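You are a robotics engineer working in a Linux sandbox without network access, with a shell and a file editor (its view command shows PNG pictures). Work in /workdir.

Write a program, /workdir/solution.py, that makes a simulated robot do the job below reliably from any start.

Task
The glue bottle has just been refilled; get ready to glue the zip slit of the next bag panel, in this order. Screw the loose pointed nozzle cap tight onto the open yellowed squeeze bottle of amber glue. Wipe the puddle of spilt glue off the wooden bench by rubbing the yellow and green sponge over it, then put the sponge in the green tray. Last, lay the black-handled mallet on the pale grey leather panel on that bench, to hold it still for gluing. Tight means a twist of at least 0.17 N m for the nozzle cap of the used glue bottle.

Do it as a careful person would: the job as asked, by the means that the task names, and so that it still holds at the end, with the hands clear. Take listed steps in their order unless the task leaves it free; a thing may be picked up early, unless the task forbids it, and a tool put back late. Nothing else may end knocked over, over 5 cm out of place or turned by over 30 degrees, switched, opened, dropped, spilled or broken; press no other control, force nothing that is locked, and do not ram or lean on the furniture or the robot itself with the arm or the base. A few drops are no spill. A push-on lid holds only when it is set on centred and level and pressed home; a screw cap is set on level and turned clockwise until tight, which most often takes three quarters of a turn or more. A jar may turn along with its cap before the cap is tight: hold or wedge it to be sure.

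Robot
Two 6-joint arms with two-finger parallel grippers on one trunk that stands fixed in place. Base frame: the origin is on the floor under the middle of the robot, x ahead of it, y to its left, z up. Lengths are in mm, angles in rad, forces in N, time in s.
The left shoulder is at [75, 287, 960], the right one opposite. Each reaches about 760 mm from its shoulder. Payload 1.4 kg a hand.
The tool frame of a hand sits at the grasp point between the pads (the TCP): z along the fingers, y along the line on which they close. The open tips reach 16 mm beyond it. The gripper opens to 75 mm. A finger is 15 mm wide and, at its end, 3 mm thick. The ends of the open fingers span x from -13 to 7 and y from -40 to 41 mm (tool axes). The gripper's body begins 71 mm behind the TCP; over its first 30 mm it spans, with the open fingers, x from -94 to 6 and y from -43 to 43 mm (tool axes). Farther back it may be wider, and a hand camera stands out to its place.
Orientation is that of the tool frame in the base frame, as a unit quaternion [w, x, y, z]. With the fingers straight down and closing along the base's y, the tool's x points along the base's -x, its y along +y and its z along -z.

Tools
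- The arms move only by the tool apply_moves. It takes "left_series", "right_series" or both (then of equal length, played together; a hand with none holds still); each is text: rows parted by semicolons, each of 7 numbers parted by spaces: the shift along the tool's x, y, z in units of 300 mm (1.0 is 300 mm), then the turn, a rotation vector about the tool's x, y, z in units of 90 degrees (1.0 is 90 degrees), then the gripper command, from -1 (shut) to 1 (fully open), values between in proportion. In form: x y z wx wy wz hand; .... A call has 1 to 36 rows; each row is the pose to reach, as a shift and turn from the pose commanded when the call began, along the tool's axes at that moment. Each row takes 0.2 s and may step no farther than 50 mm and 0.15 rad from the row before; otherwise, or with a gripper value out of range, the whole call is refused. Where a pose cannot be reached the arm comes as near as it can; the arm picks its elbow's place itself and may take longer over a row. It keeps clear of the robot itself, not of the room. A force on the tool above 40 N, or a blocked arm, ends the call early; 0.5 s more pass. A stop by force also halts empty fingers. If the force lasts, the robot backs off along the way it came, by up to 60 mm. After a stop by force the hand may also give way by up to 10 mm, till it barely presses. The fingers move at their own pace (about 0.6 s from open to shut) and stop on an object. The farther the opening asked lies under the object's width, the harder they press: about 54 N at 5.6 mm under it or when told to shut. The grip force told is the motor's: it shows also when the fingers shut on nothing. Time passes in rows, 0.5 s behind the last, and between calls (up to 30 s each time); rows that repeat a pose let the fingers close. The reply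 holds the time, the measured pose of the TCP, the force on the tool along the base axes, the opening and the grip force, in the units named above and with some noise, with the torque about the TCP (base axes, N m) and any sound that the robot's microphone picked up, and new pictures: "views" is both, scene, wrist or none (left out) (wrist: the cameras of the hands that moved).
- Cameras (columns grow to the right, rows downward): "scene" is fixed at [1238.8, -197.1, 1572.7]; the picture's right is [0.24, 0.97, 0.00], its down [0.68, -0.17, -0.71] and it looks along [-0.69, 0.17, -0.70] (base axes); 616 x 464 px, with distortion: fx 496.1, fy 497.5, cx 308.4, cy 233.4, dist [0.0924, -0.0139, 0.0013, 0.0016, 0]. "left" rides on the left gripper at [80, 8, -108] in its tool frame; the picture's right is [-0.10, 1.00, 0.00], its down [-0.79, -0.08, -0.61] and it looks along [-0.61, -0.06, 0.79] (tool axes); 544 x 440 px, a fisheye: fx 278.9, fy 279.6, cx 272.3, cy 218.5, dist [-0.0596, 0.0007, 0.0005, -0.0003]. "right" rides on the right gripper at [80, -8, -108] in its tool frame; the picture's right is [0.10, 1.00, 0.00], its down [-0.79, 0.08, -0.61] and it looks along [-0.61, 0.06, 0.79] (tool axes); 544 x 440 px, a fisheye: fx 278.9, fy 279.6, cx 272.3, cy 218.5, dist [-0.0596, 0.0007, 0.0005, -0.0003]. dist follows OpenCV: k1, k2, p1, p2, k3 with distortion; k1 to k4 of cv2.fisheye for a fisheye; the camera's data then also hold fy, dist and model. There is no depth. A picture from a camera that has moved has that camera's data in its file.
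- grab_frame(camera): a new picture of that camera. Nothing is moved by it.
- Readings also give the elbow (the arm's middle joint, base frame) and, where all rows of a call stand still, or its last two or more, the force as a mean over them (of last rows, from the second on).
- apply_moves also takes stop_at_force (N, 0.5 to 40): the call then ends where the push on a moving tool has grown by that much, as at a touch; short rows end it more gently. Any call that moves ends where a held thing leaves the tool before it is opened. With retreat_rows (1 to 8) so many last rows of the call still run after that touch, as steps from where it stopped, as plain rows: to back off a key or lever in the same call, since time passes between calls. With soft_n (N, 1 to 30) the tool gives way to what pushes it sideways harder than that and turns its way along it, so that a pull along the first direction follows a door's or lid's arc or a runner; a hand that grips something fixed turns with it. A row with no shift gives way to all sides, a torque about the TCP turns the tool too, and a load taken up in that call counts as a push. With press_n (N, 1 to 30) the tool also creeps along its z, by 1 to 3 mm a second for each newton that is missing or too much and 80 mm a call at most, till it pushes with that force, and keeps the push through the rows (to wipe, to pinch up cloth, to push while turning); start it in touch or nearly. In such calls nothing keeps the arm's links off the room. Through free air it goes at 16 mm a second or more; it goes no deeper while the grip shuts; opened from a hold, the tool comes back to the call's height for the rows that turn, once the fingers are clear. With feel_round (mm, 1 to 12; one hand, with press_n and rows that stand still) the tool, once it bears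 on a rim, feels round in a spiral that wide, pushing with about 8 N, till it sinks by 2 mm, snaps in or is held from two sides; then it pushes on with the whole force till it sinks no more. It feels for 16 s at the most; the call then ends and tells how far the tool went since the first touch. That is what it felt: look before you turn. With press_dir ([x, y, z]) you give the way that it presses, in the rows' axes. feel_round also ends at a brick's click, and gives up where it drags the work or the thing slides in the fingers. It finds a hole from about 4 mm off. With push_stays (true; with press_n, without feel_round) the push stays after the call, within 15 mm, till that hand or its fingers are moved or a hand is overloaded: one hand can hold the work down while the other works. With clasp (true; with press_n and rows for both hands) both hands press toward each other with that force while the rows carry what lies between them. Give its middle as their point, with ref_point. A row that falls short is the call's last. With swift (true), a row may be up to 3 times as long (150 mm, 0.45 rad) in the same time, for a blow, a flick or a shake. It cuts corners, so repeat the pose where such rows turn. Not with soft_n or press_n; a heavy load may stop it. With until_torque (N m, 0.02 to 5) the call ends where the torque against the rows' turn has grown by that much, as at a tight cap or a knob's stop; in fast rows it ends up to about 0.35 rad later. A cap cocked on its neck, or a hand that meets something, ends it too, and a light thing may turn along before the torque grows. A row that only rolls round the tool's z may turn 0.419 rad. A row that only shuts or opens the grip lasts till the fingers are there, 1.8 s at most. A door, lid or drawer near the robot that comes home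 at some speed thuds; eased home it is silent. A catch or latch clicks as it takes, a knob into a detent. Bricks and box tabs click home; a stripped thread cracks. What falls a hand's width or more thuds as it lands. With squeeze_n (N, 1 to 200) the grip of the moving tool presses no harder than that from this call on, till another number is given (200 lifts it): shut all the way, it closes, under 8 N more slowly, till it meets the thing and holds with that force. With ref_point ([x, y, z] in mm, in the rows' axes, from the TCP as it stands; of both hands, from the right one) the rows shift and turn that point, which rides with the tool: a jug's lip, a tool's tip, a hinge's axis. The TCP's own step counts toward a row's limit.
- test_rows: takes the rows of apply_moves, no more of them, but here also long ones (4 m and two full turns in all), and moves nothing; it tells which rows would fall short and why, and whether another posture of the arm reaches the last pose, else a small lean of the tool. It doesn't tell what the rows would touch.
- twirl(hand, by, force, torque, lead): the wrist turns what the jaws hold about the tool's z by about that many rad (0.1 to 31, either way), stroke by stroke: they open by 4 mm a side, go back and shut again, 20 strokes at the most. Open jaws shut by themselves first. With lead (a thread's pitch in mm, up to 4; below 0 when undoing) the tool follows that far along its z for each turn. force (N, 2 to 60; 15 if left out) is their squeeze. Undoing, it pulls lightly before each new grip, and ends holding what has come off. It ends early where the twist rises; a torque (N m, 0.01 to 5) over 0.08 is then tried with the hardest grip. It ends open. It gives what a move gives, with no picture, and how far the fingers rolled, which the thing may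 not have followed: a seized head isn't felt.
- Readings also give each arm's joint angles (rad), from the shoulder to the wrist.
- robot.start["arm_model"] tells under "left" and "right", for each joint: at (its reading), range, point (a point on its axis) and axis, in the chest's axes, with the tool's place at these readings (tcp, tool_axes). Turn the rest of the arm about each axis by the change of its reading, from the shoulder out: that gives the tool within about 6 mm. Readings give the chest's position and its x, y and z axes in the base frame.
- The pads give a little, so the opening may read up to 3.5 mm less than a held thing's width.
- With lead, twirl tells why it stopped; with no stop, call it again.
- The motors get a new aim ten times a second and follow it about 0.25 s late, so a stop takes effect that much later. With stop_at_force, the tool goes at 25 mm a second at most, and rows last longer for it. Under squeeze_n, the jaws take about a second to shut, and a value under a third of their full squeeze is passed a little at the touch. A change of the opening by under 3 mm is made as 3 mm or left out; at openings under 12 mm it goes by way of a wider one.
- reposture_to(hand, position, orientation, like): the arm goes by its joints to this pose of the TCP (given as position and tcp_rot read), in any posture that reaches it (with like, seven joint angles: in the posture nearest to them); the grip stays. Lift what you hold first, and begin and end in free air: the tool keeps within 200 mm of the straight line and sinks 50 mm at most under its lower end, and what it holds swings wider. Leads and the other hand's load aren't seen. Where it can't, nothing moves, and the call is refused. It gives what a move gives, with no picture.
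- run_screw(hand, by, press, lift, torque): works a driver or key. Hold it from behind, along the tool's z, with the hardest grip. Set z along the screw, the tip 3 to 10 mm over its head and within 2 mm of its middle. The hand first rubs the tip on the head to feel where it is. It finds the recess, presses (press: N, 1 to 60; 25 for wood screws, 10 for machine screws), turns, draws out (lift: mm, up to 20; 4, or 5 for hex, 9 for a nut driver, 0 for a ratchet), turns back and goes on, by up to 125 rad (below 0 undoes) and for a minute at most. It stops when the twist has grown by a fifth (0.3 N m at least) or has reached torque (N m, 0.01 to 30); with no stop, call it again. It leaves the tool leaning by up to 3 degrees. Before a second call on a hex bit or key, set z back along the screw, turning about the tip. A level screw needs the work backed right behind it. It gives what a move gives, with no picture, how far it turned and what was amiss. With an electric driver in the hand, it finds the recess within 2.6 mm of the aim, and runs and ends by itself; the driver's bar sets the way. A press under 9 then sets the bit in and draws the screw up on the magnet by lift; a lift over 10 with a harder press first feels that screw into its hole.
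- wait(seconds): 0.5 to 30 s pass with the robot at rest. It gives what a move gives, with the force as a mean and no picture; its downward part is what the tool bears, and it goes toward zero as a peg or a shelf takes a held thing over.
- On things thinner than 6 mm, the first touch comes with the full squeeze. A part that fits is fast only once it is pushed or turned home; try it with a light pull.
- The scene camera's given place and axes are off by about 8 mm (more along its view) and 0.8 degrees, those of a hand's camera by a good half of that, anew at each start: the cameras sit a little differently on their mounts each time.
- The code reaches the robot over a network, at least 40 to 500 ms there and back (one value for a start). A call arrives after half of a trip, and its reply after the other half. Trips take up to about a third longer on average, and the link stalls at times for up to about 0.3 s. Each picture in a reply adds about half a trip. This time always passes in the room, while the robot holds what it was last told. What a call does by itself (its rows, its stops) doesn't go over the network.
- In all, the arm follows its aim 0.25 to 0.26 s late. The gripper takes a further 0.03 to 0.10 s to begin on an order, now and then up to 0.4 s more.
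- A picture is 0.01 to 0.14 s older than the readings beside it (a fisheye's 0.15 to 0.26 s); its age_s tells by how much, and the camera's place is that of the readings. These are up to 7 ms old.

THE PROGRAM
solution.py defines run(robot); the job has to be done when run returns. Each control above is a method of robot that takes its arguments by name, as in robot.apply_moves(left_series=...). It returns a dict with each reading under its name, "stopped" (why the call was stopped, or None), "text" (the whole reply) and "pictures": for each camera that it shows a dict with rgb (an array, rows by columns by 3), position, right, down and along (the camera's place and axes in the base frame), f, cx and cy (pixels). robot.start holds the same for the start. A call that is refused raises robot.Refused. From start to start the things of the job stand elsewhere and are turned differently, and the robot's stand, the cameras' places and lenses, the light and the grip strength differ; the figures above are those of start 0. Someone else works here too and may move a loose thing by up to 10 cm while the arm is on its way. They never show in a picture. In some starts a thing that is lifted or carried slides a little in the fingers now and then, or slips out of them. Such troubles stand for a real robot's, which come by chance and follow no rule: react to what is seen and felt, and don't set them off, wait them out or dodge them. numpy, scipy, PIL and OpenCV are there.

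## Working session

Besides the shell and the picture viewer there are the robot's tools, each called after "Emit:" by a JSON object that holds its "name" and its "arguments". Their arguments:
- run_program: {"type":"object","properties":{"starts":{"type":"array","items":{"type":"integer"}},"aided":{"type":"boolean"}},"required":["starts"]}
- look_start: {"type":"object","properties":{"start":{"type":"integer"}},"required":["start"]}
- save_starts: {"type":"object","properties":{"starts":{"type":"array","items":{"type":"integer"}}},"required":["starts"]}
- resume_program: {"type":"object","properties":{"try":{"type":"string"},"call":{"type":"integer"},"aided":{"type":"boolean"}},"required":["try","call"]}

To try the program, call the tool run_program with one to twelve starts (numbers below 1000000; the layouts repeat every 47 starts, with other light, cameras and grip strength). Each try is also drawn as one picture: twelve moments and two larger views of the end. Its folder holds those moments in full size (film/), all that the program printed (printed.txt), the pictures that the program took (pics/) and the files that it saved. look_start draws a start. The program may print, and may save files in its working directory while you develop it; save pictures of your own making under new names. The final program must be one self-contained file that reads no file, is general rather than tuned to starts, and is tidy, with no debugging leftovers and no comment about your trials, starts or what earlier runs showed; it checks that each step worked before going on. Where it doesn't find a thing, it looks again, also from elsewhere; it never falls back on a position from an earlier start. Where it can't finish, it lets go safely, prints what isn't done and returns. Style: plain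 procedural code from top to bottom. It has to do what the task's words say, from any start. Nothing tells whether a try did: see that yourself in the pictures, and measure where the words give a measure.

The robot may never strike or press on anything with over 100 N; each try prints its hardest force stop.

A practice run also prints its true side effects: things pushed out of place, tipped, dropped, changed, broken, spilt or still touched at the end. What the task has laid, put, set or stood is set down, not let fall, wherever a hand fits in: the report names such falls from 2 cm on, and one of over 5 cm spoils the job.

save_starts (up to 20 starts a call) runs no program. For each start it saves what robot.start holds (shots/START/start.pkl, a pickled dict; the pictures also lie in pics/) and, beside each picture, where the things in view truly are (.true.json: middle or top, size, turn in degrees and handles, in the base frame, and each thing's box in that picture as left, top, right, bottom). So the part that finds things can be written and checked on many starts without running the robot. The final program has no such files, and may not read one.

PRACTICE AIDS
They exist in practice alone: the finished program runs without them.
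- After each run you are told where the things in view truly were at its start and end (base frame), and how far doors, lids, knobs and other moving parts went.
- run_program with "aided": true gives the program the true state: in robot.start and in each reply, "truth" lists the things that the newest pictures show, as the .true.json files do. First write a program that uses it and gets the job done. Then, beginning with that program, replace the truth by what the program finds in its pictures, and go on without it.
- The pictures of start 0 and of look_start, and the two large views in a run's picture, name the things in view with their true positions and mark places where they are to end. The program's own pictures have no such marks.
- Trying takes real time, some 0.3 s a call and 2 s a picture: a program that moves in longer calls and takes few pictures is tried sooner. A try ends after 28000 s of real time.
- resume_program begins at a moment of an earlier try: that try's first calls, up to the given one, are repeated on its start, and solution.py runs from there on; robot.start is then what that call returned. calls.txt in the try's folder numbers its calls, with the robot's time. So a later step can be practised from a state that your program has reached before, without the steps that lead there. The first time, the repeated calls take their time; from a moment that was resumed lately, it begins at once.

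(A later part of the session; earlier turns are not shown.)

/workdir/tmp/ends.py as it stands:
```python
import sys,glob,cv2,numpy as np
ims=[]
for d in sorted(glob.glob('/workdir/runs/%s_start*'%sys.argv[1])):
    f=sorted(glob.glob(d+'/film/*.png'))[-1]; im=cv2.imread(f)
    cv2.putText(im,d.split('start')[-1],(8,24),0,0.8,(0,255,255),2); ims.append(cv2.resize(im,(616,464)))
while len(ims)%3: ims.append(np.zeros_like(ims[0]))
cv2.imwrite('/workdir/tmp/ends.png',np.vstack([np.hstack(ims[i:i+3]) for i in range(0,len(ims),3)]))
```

View /workdir/tmp/ends.png

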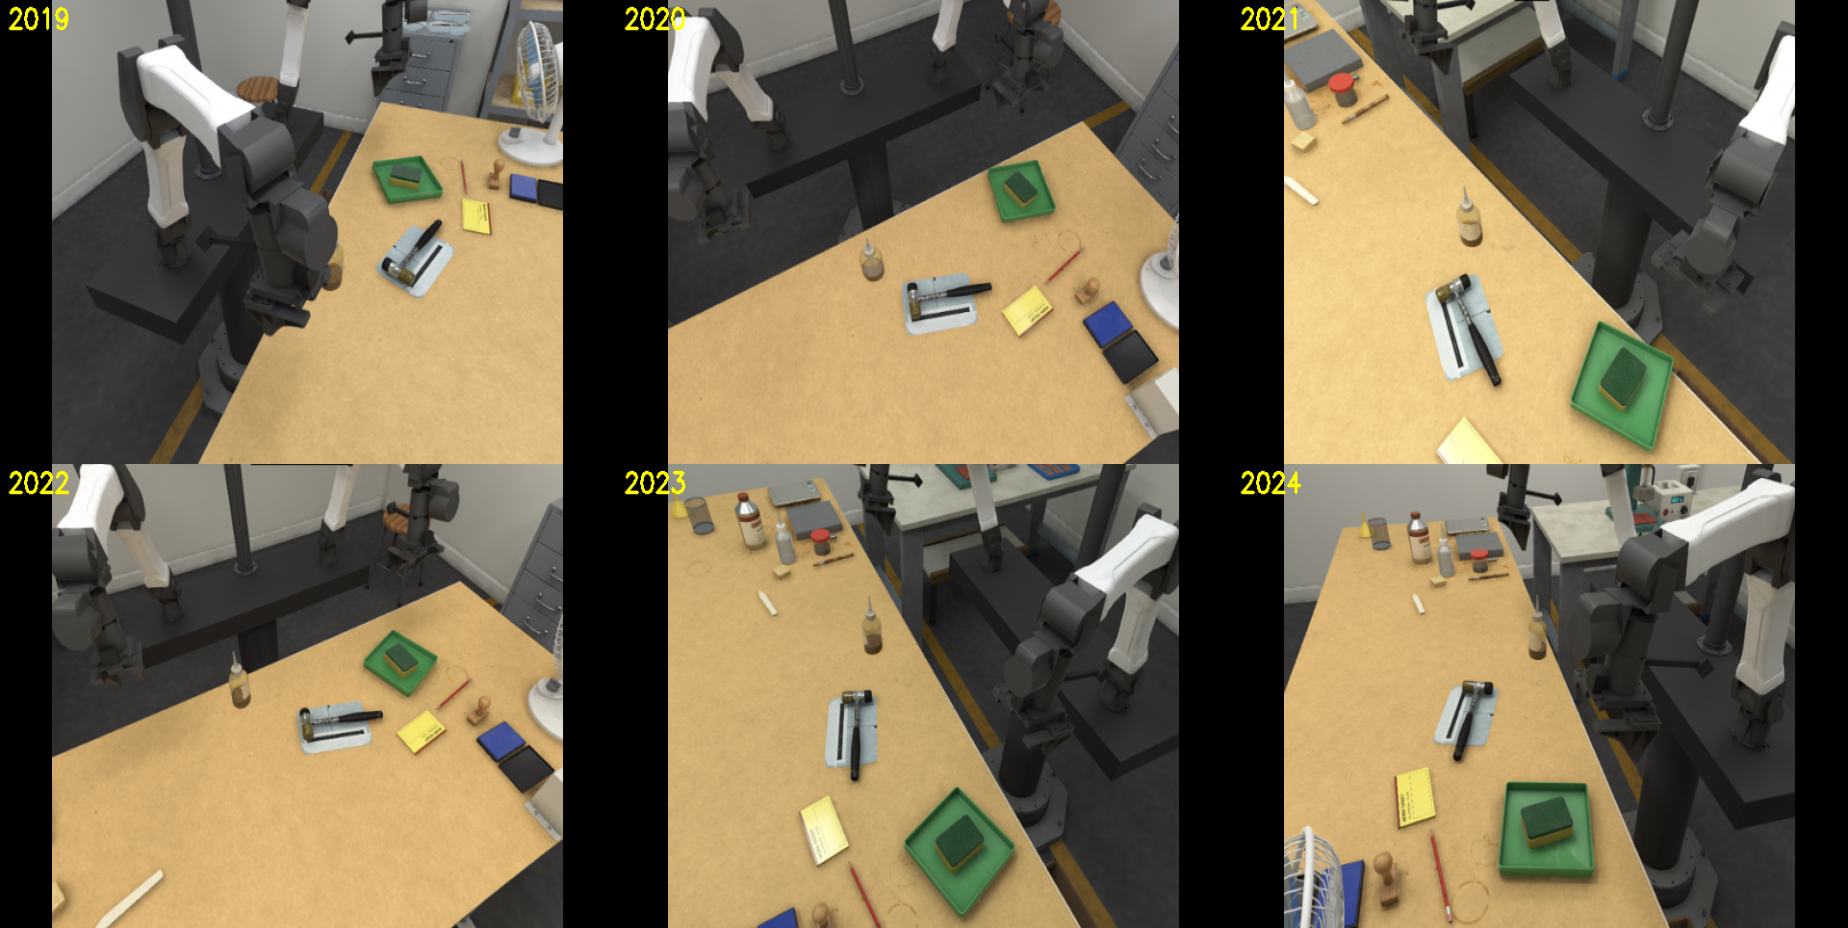

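Emit:
{"name": "run_program", "arguments": {"starts": [2025,2026,2027,2028,2029,2030]}}

```text
start 2025: the program ran to its end; ended at 562 s after 314 calls; force stops 0; side effects: none; picture: runs/072_start2025/film.png
truly, at the start (base frame, mm): used glue bottle middle [439.0, -208.0, 819.0], turned -43.0 degrees; sponge middle [604.0, 145.0, 776.0]; tray for finished tags top [524.0, 386.0, 763.0], turned 41.0 degrees; two-faced mallet middle [685.0, -332.0, 772.0], turned 138.0 degrees; top panel of the left pile middle [700.0, -36.0, 763.0], its own corners [[661.0, 78.0, 764.0], [599.0, -103.0, 762.0], [724.0, -146.0, 763.0], [786.0, 36.0, 762.0]], 100% lying open; nozzle cap of the used glue bottle middle [490.0, -360.0, 793.0], turned -90.0 degrees
truly, at the end (base frame, mm): used glue bottle middle [439.0, -209.0, 819.0], turned -45.0 degrees; sponge middle [531.0, 387.0, 780.0]; tray for finished tags top [524.0, 386.0, 763.0], turned 41.0 degrees; two-faced mallet middle [688.0, 1.0, 773.0], turned 161.0 degrees; top panel of the left pile middle [701.0, -36.0, 761.0], its own corners [[661.0, 78.0, 761.0], [600.0, -103.0, 761.0], [726.0, -145.0, 761.0], [786.0, 37.0, 761.0]], 100% lying open; tray for finished tags middle [524.0, 386.0, 772.0], turned 41.0 degrees; nozzle cap of the used glue bottle middle [439.0, -209.0, 898.0], turned -151.0 degrees; glue brush middle [535.0, -776.0, 765.0], turned -87.0 degrees
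Done: cap tight, spill wiped, sponge in the tray, mallet on the panel.

start 2026: the program ran to its end; ended at 590 s after 338 calls; force stops 0; side effects: none; picture: runs/072_start2026/film.png
truly, at the start (base frame, mm): used glue bottle middle [454.0, -116.0, 819.0], turned -24.0 degrees; sponge middle [416.0, 145.0, 776.0]; tray for finished tags top [595.0, 323.0, 763.0], turned 7.0 degrees; two-faced mallet middle [675.0, -235.0, 772.0], turned 173.0 degrees; top panel of the left pile middle [650.0, 14.0, 763.0], its own corners [[611.0, 128.0, 764.0], [549.0, -53.0, 762.0], [674.0, -96.0, 763.0], [736.0, 86.0, 762.0]], 100% lying open; nozzle cap of the used glue bottle middle [440.0, -310.0, 793.0], turned -90.0 degrees; glue brush middle [485.0, -726.0, 765.0], turned -87.0 degrees; lid of the glue pot middle [510.0, -800.0, 818.0], turned -90.0 degrees
truly, at the end (base frame, mm): used glue bottle middle [451.0, -118.0, 819.0], turned -26.0 degrees; sponge middle [595.0, 322.0, 780.0]; tray for finished tags top [595.0, 323.0, 763.0], turned 7.0 degrees; two-faced mallet middle [643.0, 57.0, 773.0], turned 163.0 degrees; top panel of the left pile middle [651.0, 14.0, 761.0], its own corners [[610.0, 128.0, 761.0], [550.0, -54.0, 761.0], [676.0, -95.0, 761.0], [736.0, 87.0, 761.0]], 100% lying open; tray for finished tags middle [595.0, 323.0, 772.0], turned 7.0 degrees; nozzle cap of the used glue bottle middle [451.0, -118.0, 898.0], turned -146.0 degrees; glue brush middle [485.0, -726.0, 765.0], turned -87.0 degrees; lid of the glue pot middle [510.0, -800.0, 818.0], turned -90.0 degrees; pencil middle [730.0, 410.0, 764.0], turned -80.0 degrees; glue pot middle [510.0, -800.0, 791.0], turned -90.0 degrees; nozzle cap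 of the new glue bottle middle [650.0, -800.0, 898.0], turned -70.0 degrees
truly, parts that move: drying fan speed dial turns from 0 (shut) to 120 (open) degrees: 0 at the start, 0 to 0 on the way, 0 at the end
Done: cap tight, spill wiped, sponge in the tray, mallet on the panel.

start 2027: the program ran to its end; ended at 652 s after 334 calls; force stops 0; side effects: none; picture: runs/072_start2027/film.png
truly, at the start (base frame, mm): used glue bottle middle [482.0, -109.0, 819.0], turned 61.0 degrees; sponge middle [468.0, 143.0, 776.0]; tray for finished tags top [552.0, 323.0, 763.0], turned 99.0 degrees; two-faced mallet middle [624.0, -309.0, 772.0], turned -26.0 degrees; top panel of the left pile middle [700.0, 14.0, 763.0], its own corners [[661.0, 128.0, 764.0], [599.0, -53.0, 762.0], [724.0, -96.0, 763.0], [786.0, 86.0, 762.0]], 100% lying open; nozzle cap of the used glue bottle middle [490.0, -310.0, 793.0], turned -90.0 degrees; tray for finished tags middle [552.0, 323.0, 772.0], turned 99.0 degrees
truly, at the end (base frame, mm): used glue bottle middle [479.0, -112.0, 819.0], turned 59.0 degrees; sponge middle [550.0, 320.0, 780.0]; tray for finished tags top [552.0, 323.0, 763.0], turned 99.0 degrees; two-faced mallet middle [692.0, 47.0, 773.0], turned 161.0 degrees; top panel of the left pile middle [701.0, 14.0, 761.0], its own corners [[661.0, 128.0, 761.0], [599.0, -53.0, 761.0], [725.0, -96.0, 761.0], [786.0, 86.0, 761.0]], 100% lying open; tray for finished tags middle [552.0, 323.0, 772.0], turned 99.0 degrees; nozzle cap of the used glue bottle middle [479.0, -112.0, 898.0], turned -154.0 degrees; glue brush middle [535.0, -726.0, 765.0], turned -87.0 degrees; lid of the glue pot middle [560.0, -800.0, 818.0], turned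 -90.0 degrees
Done: cap tight, spill wiped, sponge in the tray, mallet on the panel.

start 2028: the program ran to its end; ended at 573 s after 272 calls; force stops 0; side effects: none; picture: runs/072_start2028/film.png
truly, at the start (base frame, mm): used glue bottle middle [378.0, -188.0, 819.0], turned 117.0 degrees; sponge middle [469.0, 206.0, 776.0]; tray for finished tags top [575.0, 391.0, 763.0], turned 71.0 degrees; two-faced mallet middle [671.0, -324.0, 772.0], turned 99.0 degrees; top panel of the left pile middle [650.0, 14.0, 763.0], its own corners [[611.0, 128.0, 764.0], [549.0, -53.0, 762.0], [674.0, -96.0, 763.0], [736.0, 86.0, 762.0]], 100% lying open; nozzle cap of the used glue bottle middle [440.0, -310.0, 793.0], turned -90.0 degrees
truly, at the end (base frame, mm): used glue bottle middle [376.0, -190.0, 819.0], turned 117.0 degrees; sponge middle [576.0, 389.0, 780.0]; tray for finished tags top [575.0, 391.0, 763.0], turned 71.0 degrees; two-faced mallet middle [640.0, 48.0, 773.0], turned 160.0 degrees; top panel of the left pile middle [650.0, 14.0, 761.0], its own corners [[611.0, 129.0, 761.0], [549.0, -52.0, 761.0], [674.0, -96.0, 761.0], [736.0, 86.0, 761.0]], 100% lying open; nozzle cap of the used glue bottle middle [376.0, -190.0, 898.0], turned -141.0 degrees; tray for finished tags middle [575.0, 391.0, 772.0], turned 71.0 degrees; glue brush middle [485.0, -726.0, 765.0], turned -87.0 degrees; lid of the glue pot middle [510.0, -800.0, 818.0], turned -90.0 degrees; pencil middle [730.0, 410.0, 764.0], turned -80.0 degrees; glue pot middle [510.0, -800.0, 791.0], turned -90.0 degrees
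truly, parts that move: drying fan speed dial turns from 0 (shut) to 120 (open) degrees: 0 at the start, 0 to 0 on the way, 0 at the end; drying fan vanes turns from 0 (shut) to 180 (open) degrees: 0 at the start, 0 to 0 on the way, 0 at the end
Done: cap tight, spill wiped, sponge in the tray, mallet on the panel.

start 2029: the program ran to its end; ended at 655 s after 346 calls; force stops 0; side effects: none; picture: runs/072_start2029/film.png
truly, at the start (base frame, mm): used glue bottle middle [398.0, -229.0, 819.0], turned 179.0 degrees; sponge middle [388.0, 92.0, 776.0]; tray for finished tags top [489.0, 381.0, 763.0], turned -53.0 degrees; two-faced mallet middle [563.0, -487.0, 772.0], turned -18.0 degrees; top panel of the left pile middle [650.0, -36.0, 763.0], its own corners [[611.0, 78.0, 764.0], [549.0, -103.0, 762.0], [674.0, -146.0, 763.0], [736.0, 36.0, 762.0]], 100% lying open; nozzle cap of the used glue bottle middle [440.0, -360.0, 793.0], turned -90.0 degrees; tray for finished tags middle [489.0, 381.0, 772.0], turned -53.0 degrees
truly, at the end (base frame, mm): used glue bottle middle [397.0, -232.0, 819.0], turned 174.0 degrees; sponge middle [487.0, 380.0, 780.0]; tray for finished tags top [489.0, 381.0, 763.0], turned -53.0 degrees; two-faced mallet middle [648.0, -5.0, 773.0], turned 152.0 degrees; top panel of the left pile middle [650.0, -36.0, 761.0], its own corners [[611.0, 79.0, 762.0], [549.0, -102.0, 761.0], [674.0, -146.0, 761.0], [736.0, 36.0, 761.0]], 100% lying open; nozzle cap of the used glue bottle middle [397.0, -232.0, 898.0], turned -149.0 degrees; tray for finished tags middle [489.0, 381.0, 772.0], turned -53.0 degrees; pencil middle [730.0, 360.0, 764.0], turned -80.0 degrees; glue brush middle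 [485.0, -776.0, 765.0], turned -87.0 degrees
the right arm stopped: stopped in row 15 (right hand): the held thing left the tool; the commanded pose is now the measured one; trying again
Done: cap tight, spill wiped, sponge in the tray, mallet on the panel.

start 2030: the program ran to its end; ended at 582 s after 316 calls; force stops 0; side effects: none; picture: runs/072_start2030/film.png
truly, at the start (base frame, mm): used glue bottle middle [475.0, -159.0, 819.0], turned -161.0 degrees; sponge middle [395.0, 144.0, 776.0]; tray for finished tags top [483.0, 345.0, 763.0], turned 128.0 degrees; two-faced mallet middle [799.0, -340.0, 772.0], turned 43.0 degrees; top panel of the left pile middle [650.0, 14.0, 763.0], its own corners [[611.0, 128.0, 764.0], [549.0, -53.0, 762.0], [674.0, -96.0, 763.0], [736.0, 86.0, 762.0]], 100% lying open; nozzle cap of the used glue bottle middle [440.0, -310.0, 793.0], turned -90.0 degrees; glue brush middle [485.0, -726.0, 765.0], turned -87.0 degrees; tray for finished tags middle [483.0, 345.0, 772.0], turned 128.0 degrees; lid of the glue pot middle [510.0, -800.0, 818.0], turned -90.0 degrees
truly, at the end (base frame, mm): used glue bottle middle [474.0, -160.0, 819.0], turned -164.0 degrees; sponge middle [482.0, 344.0, 780.0]; tray for finished tags top [483.0, 345.0, 763.0], turned 128.0 degrees; two-faced mallet middle [640.0, 43.0, 773.0], turned 153.0 degrees; top panel of the left pile middle [651.0, 14.0, 761.0], its own corners [[612.0, 129.0, 761.0], [549.0, -52.0, 761.0], [674.0, -96.0, 761.0], [737.0, 86.0, 761.0]], 100% lying open; tray for finished tags middle [483.0, 345.0, 772.0], turned 128.0 degrees; nozzle cap of the used glue bottle middle [474.0, -160.0, 898.0], turned -153.0 degrees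; glue brush middle [485.0, -726.0, 765.0], turned -87.0 degrees; lid of the glue pot middle [510.0, -800.0, 818.0], turned -90.0 degrees; pencil middle [730.0, 410.0, 764.0], turned -80.0 degrees; glue pot middle [510.0, -800.0, 791.0], turned -90.0 degrees
Done: cap tight, spill wiped, sponge in the tray, mallet on the panel.
```

```bash
cd /workdir && md5sum solution.py && wc -l solution.py && python tmp/ends.py 072 && ls -d runs/* 2>/dev/null | tail -8; ls | head -50
```

```text
176de21e5400a4334d2c56808c5ca5a7  solution.py
1948 solution.py
runs/071_start2023
runs/071_start2024
runs/072_start2025
runs/072_start2026
runs/072_start2027
runs/072_start2028
runs/072_start2029
runs/072_start2030
__pycache__
build.sh
old
pics
runs
shots
solution.py
src
start0
tmp
```

View /workdir/tmp/ends.png

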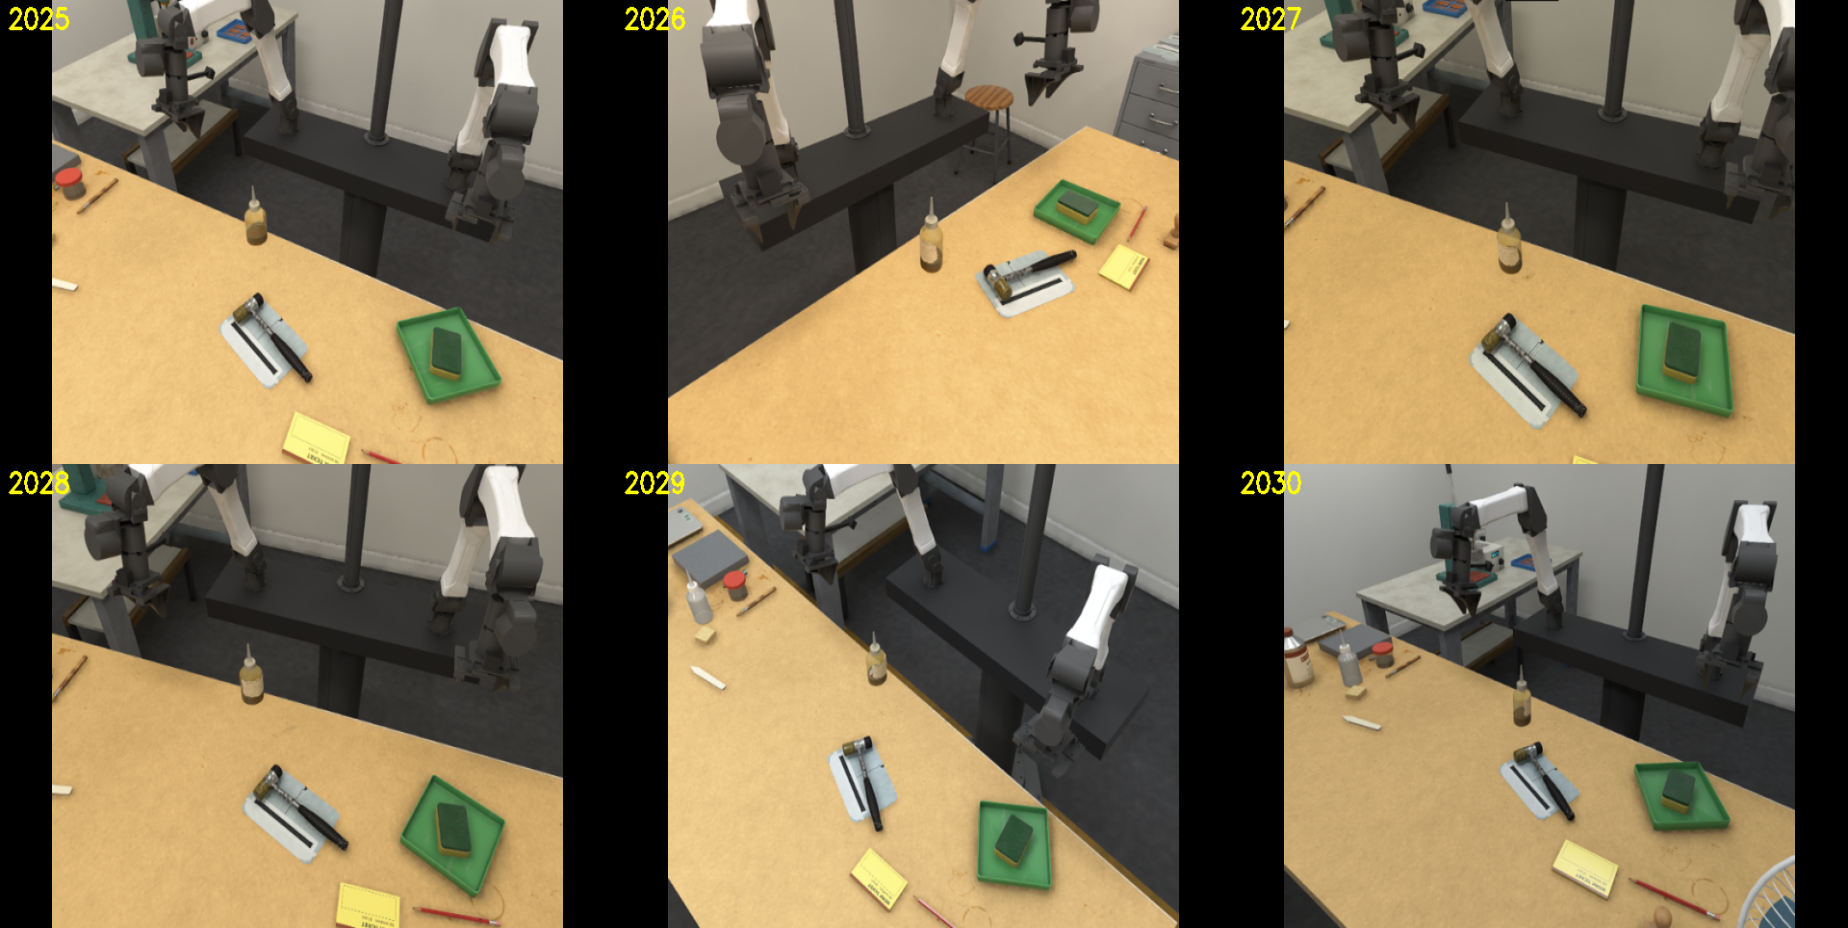

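```bash
cd /workdir && ls runs/072_start2029 runs/072_start2029/film && cat runs/072_start2029/printed.txt && grep -n -i -E "left the tool|slip|thud|leaves" runs/072_start2029/calls.txt | head; tail -40 runs/072_start2029/calls.txt | cut -c1-220
```

```text
runs/072_start2029:
calls.txt
film
film.png
pics
printed.txt
solution.py

runs/072_start2029/film:
00_0s.png
01_56s.png
02_95s.png
03_135s.png
04_188s.png
05_274s.png
06_358s.png
07_457s.png
08_489s.png
09_553s.png
10_604s.png
11_655s.png
the right arm stopped: stopped in row 15 (right hand): the held thing left the tool; the commanded pose is now the measured one; trying again
Done: cap tight, spill wiped, sponge in the tray, mallet on the panel.
307 576.1 s apply_moves
308 576.3 s grab_frame
309 579.9 s apply_moves
310 580.2 s grab_frame
311 584.9 s apply_moves
312 585.0 s grab_frame
313 585.9 s grab_frame
314 596.2 s apply_moves
315 602.9 s apply_moves
316 603.1 s grab_frame
317 603.7 s grab_frame
318 607.6 s apply_moves
319 608.8 s apply_moves
320 608.9 s grab_frame
321 609.5 s grab_frame
322 613.5 s apply_moves
323 614.5 s apply_moves
324 615.6 s apply_moves
325 616.7 s apply_moves
326 617.7 s apply_moves
327 618.8 s apply_moves
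328 619.9 s apply_moves
329 621.6 s apply_moves
330 624.0 s apply_moves
331 632.0 s apply_moves
332 633.1 s apply_moves
333 633.2 s grab_frame
334 633.8 s grab_frame
335 635.4 s apply_moves
336 636.7 s apply_moves
337 637.7 s apply_moves
338 638.8 s apply_moves
339 640.1 s apply_moves
340 641.5 s apply_moves
341 643.2 s apply_moves
342 645.5 s apply_moves
343 650.0 s apply_moves
344 650.1 s grab_frame
345 651.2 s grab_frame
346 655.1 s apply_moves
```

View /workdir/runs/072_start2029/film.png

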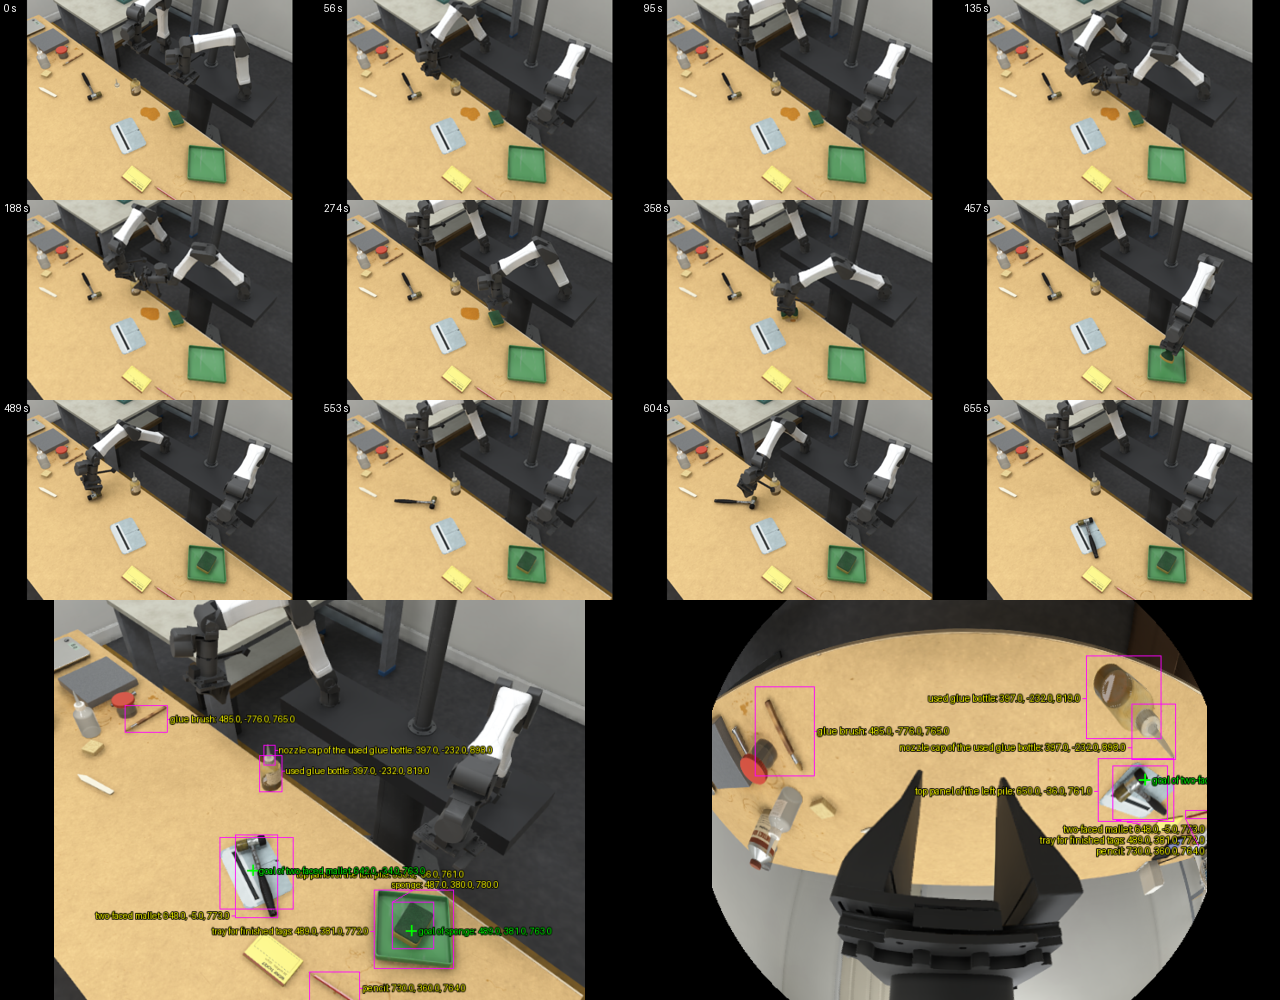

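```bash
cd /workdir && sed -n 255,310p runs/072_start2029/calls.txt | tr '\n' ';'; echo; ls runs/072_start2029/pics | grep png | tail -40 | tr '\n' ' '; for r in runs/07[012]_*; do cmp -s $r/solution.py solution.py && echo "$r same" || echo "$r DIFFERENT"; done; for r in runs/07[012]_*; do echo "$r: $(cat $r/printed.txt | tr '\n' '|' | cut -c1-260)"; done
```

```text
255 478.2 s apply_moves;256 482.7 s apply_moves;257 482.9 s grab_frame;258 483.7 s grab_frame;259 487.6 s apply_moves;260 488.6 s apply_moves;261 488.8 s grab_frame;262 489.5 s grab_frame;263 492.8 s apply_moves;264 493.9 s apply_moves;265 494.9 s apply_moves;266 496.0 s apply_moves;267 497.1 s apply_moves;268 498.2 s apply_moves;269 500.0 s apply_moves;270 501.9 s apply_moves;271 503.0 s apply_moves;272 504.7 s apply_moves;273 507.0 s apply_moves;274 507.1 s grab_frame;275 507.8 s grab_frame;276 512.0 s apply_moves;277 517.9 s apply_moves;278 518.1 s grab_frame;279 518.7 s grab_frame;280 522.7 s apply_moves;281 523.7 s apply_moves;282 523.9 s grab_frame;283 524.5 s grab_frame;284 528.5 s apply_moves;285 529.6 s apply_moves;286 530.8 s apply_moves;287 531.9 s apply_moves;288 533.0 s apply_moves;289 534.0 s apply_moves;290 535.1 s apply_moves;291 536.8 s apply_moves;292 539.3 s apply_moves;293 543.5 s apply_moves;294 544.3 s reposture_to;295 546.0 s apply_moves;296 547.9 s apply_moves;297 553.2 s apply_moves;298 554.7 s apply_moves;299 556.3 s apply_moves;300 558.4 s apply_moves;301 562.9 s apply_moves;302 563.1 s grab_frame;303 566.8 s apply_moves;304 567.0 s grab_frame;305 571.3 s apply_moves;306 571.5 s grab_frame;307 576.1 s apply_moves;308 576.3 s grab_frame;309 579.9 s apply_moves;310 580.2 s grab_frame;
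184_left.png 185_scene.png 196_left.png 197_scene.png 253_left.png 255_scene.png 257_left.png 258_scene.png 270_left.png 272_scene.png 274_left.png 275_scene.png 285_left.png 286_scene.png 288_left.png 291_right.png 292_scene.png 295_right.png 296_scene.png 308_right.png 309_scene.png 312_right.png 313_scene.png 316_right.png 317_scene.png 337_left.png 339_left.png 341_left.png 343_right.png 345_right.png 348_right.png 349_scene.png 352_right.png 353_scene.png 356_right.png 357_scene.png 369_right.png 370_scene.png 380_right.png 381_scene.png runs/070_start2013 same
runs/070_start2014 same
runs/070_start2015 same
runs/070_start2016 same
runs/070_start2017 same
runs/070_start2018 same
runs/071_start2019 same
runs/071_start2020 same
runs/071_start2021 same
runs/071_start2022 same
runs/071_start2023 same
runs/071_start2024 same
runs/072_start2025 same
runs/072_start2026 same
runs/072_start2027 same
runs/072_start2028 same
runs/072_start2029 same
runs/072_start2030 same
runs/070_start2013: Done: cap tight, spill wiped, sponge in the tray, mallet on the panel.|
runs/070_start2014: Done: cap tight, spill wiped, sponge in the tray, mallet on the panel.|
runs/070_start2015: Done: cap tight, spill wiped, sponge in the tray, mallet on the panel.|
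runs/070_start2016: the right arm stopped: stopped in row 9 (right hand): the held thing left the tool; the commanded pose is now the measured one; trying again|Done: cap tight, spill wiped, sponge in the tray, mallet on the panel.|
runs/070_start2017: Done: cap tight, spill wiped, sponge in the tray, mallet on the panel.|
runs/070_start2018: Done: cap tight, spill wiped, sponge in the tray, mallet on the panel.|
runs/071_start2019: Done: cap tight, spill wiped, sponge in the tray, mallet on the panel.|
runs/071_start2020: Done: cap tight, spill wiped, sponge in the tray, mallet on the panel.|
runs/071_start2021: Done: cap tight, spill wiped, sponge in the tray, mallet on the panel.|
runs/071_start2022: Done: cap tight, spill wiped, sponge in the tray, mallet on the panel.|
runs/071_start2023: Done: cap tight, spill wiped, sponge in the tray, mallet on the panel.|
runs/071_start2024: Done: cap tight, spill wiped, sponge in the tray, mallet on the panel.|
runs/072_start2025: Done: cap tight, spill wiped, sponge in the tray, mallet on the panel.|
runs/072_start2026: Done: cap tight, spill wiped, sponge in the tray, mallet on the panel.|
runs/072_start2027: Done: cap tight, spill wiped, sponge in the tray, mallet on the panel.|
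runs/072_start2028: Done: cap tight, spill wiped, sponge in the tray, mallet on the panel.|
runs/072_start2029: the right arm stopped: stopped in row 15 (right hand): the held thing left the tool; the commanded pose is now the measured one; trying again|Done: cap tight, spill wiped, sponge in the tray, mallet on the panel.|
runs/072_start2030: Done: cap tight, spill wiped, sponge in the tray, mallet on the panel.|
```

```bash
cd /workdir && python -m py_compile solution.py && echo compiled; echo "--- imports"; grep -n -E "^\s*(import|from) " solution.py; echo "--- file access / aids / debug"; grep -n -i -E "open\(|imread|imwrite|np\.load|np\.save|pickle|truth|debug|TODO|FIXME|\.json" solution.py; echo "--- words about trials"; grep -n -i -E "\btrial|\bstart [0-9]|earlier run|practice|\btries\b" solution.py; echo "--- prints"; grep -n "print(" solution.py; echo "--- tail"; tail -70 solution.py
```

```text
compiled
--- imports
6:import contextlib
7:import copy
8:import functools
9:import heapq
10:import itertools
11:from types import SimpleNamespace
13:import cv2
14:import numpy as np
15:from scipy.optimize import least_squares, minimize
16:from scipy.spatial.distance import cdist
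17:from scipy.spatial.transform import Rotation
--- file access / aids / debug
--- words about trials
--- prints
1338:def footprint(name, place):
1361:    side = max(WORK_WIDTH / 2, np.abs(footprint(thing.name, thing)[:, 1]).max() + 10)
1366:        x, y = footprint(thing.name, place).T
1857:        print(f"A trace of glue, about {4 * len(world.glue)} square mm, could not be wiped up.")
1930:            print(f"{trouble}; " + ("trying again" if tries_left else "giving up"))
1946:        print("Done: cap tight, spill wiped, sponge in the tray, mallet on the panel.")
1948:        print(f"Stopped because {trouble}. Not done: {', '.join(text for _, text in steps)}.")
--- tail
# ---------------------------------------------------------------- the mallet

def lay_mallet():
    """Lay the mallet along the panel. Over the panel it is kept low, so that it cannot fall far onto the leather."""
    arm = world.arms["right"]
    rests = rests_on_panel()
    pick_up(arm, usable(mallet_lifts(), lambda grasp: best_rest(arm, grasp, rests)[1]), mallet_slides())
    arm.burden = MALLET_WEIGHT
    rise(arm, 32 if arm.source.base else 70)
    check_hold(arm)
    set_down(arm, carry_over(arm, "panel", lambda: best_rest(arm, arm.load, rests_on_panel())[0], 32))
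    go_to_lookout(arm, 1)
    views = [look(arm), look_from_scene()]
    go_to_lookout(arm)
    check_on(["mallet"], views)
    if overhang(known("mallet")) > 12:
        raise Trouble("the mallet does not lie fully on the panel")


# ---------------------------------------------------------------- the job

def free_hand(arm):
    """Put back what the hand still holds, open it and draw it clear."""
    if arm.load and opening(arm) < 5:
        arm.load, arm.burden = None, 0.0
    if arm.load:
        rise(arm, 20)
        travel(arm, *pose_for(arm.load, arm.source, 70))
        set_down(arm, arm.source)
    else:
        set_grip(arm, max(46, arm.spread))
        rise(arm, 45)
    go_to_lookout(arm)


def free_hands():
    """Free both hands; one that cannot be freed at once gets more turns after the other."""
    waiting = [world.arms["right"], world.arms["left"]] * 3
    while waiting:
        arm = waiting.pop(0)
        with contextlib.suppress(Trouble, world.robot.Refused):
            free_hand(arm)
            waiting = [other for other in waiting if other is not arm]


def attempt(step):
    """Do a step. If it goes wrong, free the hands, look where everything is now and begin it again."""
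    for tries_left in range(7, -1, -1):
        try:
            return step()
        except (Trouble, world.robot.Refused) as trouble:
            print(f"{trouble}; " + ("trying again" if tries_left else "giving up"))
            free_hands()
            if not tries_left:
                raise
            look_round()


def run(robot):
    set_up(robot)
    steps = [(tighten_cap, "screwing the cap tight"), (wipe_spill, "wiping up the glue"),
             (store_sponge, "putting the sponge in the tray"), (lay_mallet, "laying the mallet on the panel")]
    try:
        attempt(lambda: take_stock(survey()))
        while steps:
            attempt(steps[0][0])
            steps.pop(0)
        print("Done: cap tight, spill wiped, sponge in the tray, mallet on the panel.")
    except (Trouble, robot.Refused) as trouble:
        print(f"Stopped because {trouble}. Not done: {', '.join(text for _, text in steps)}.")
```

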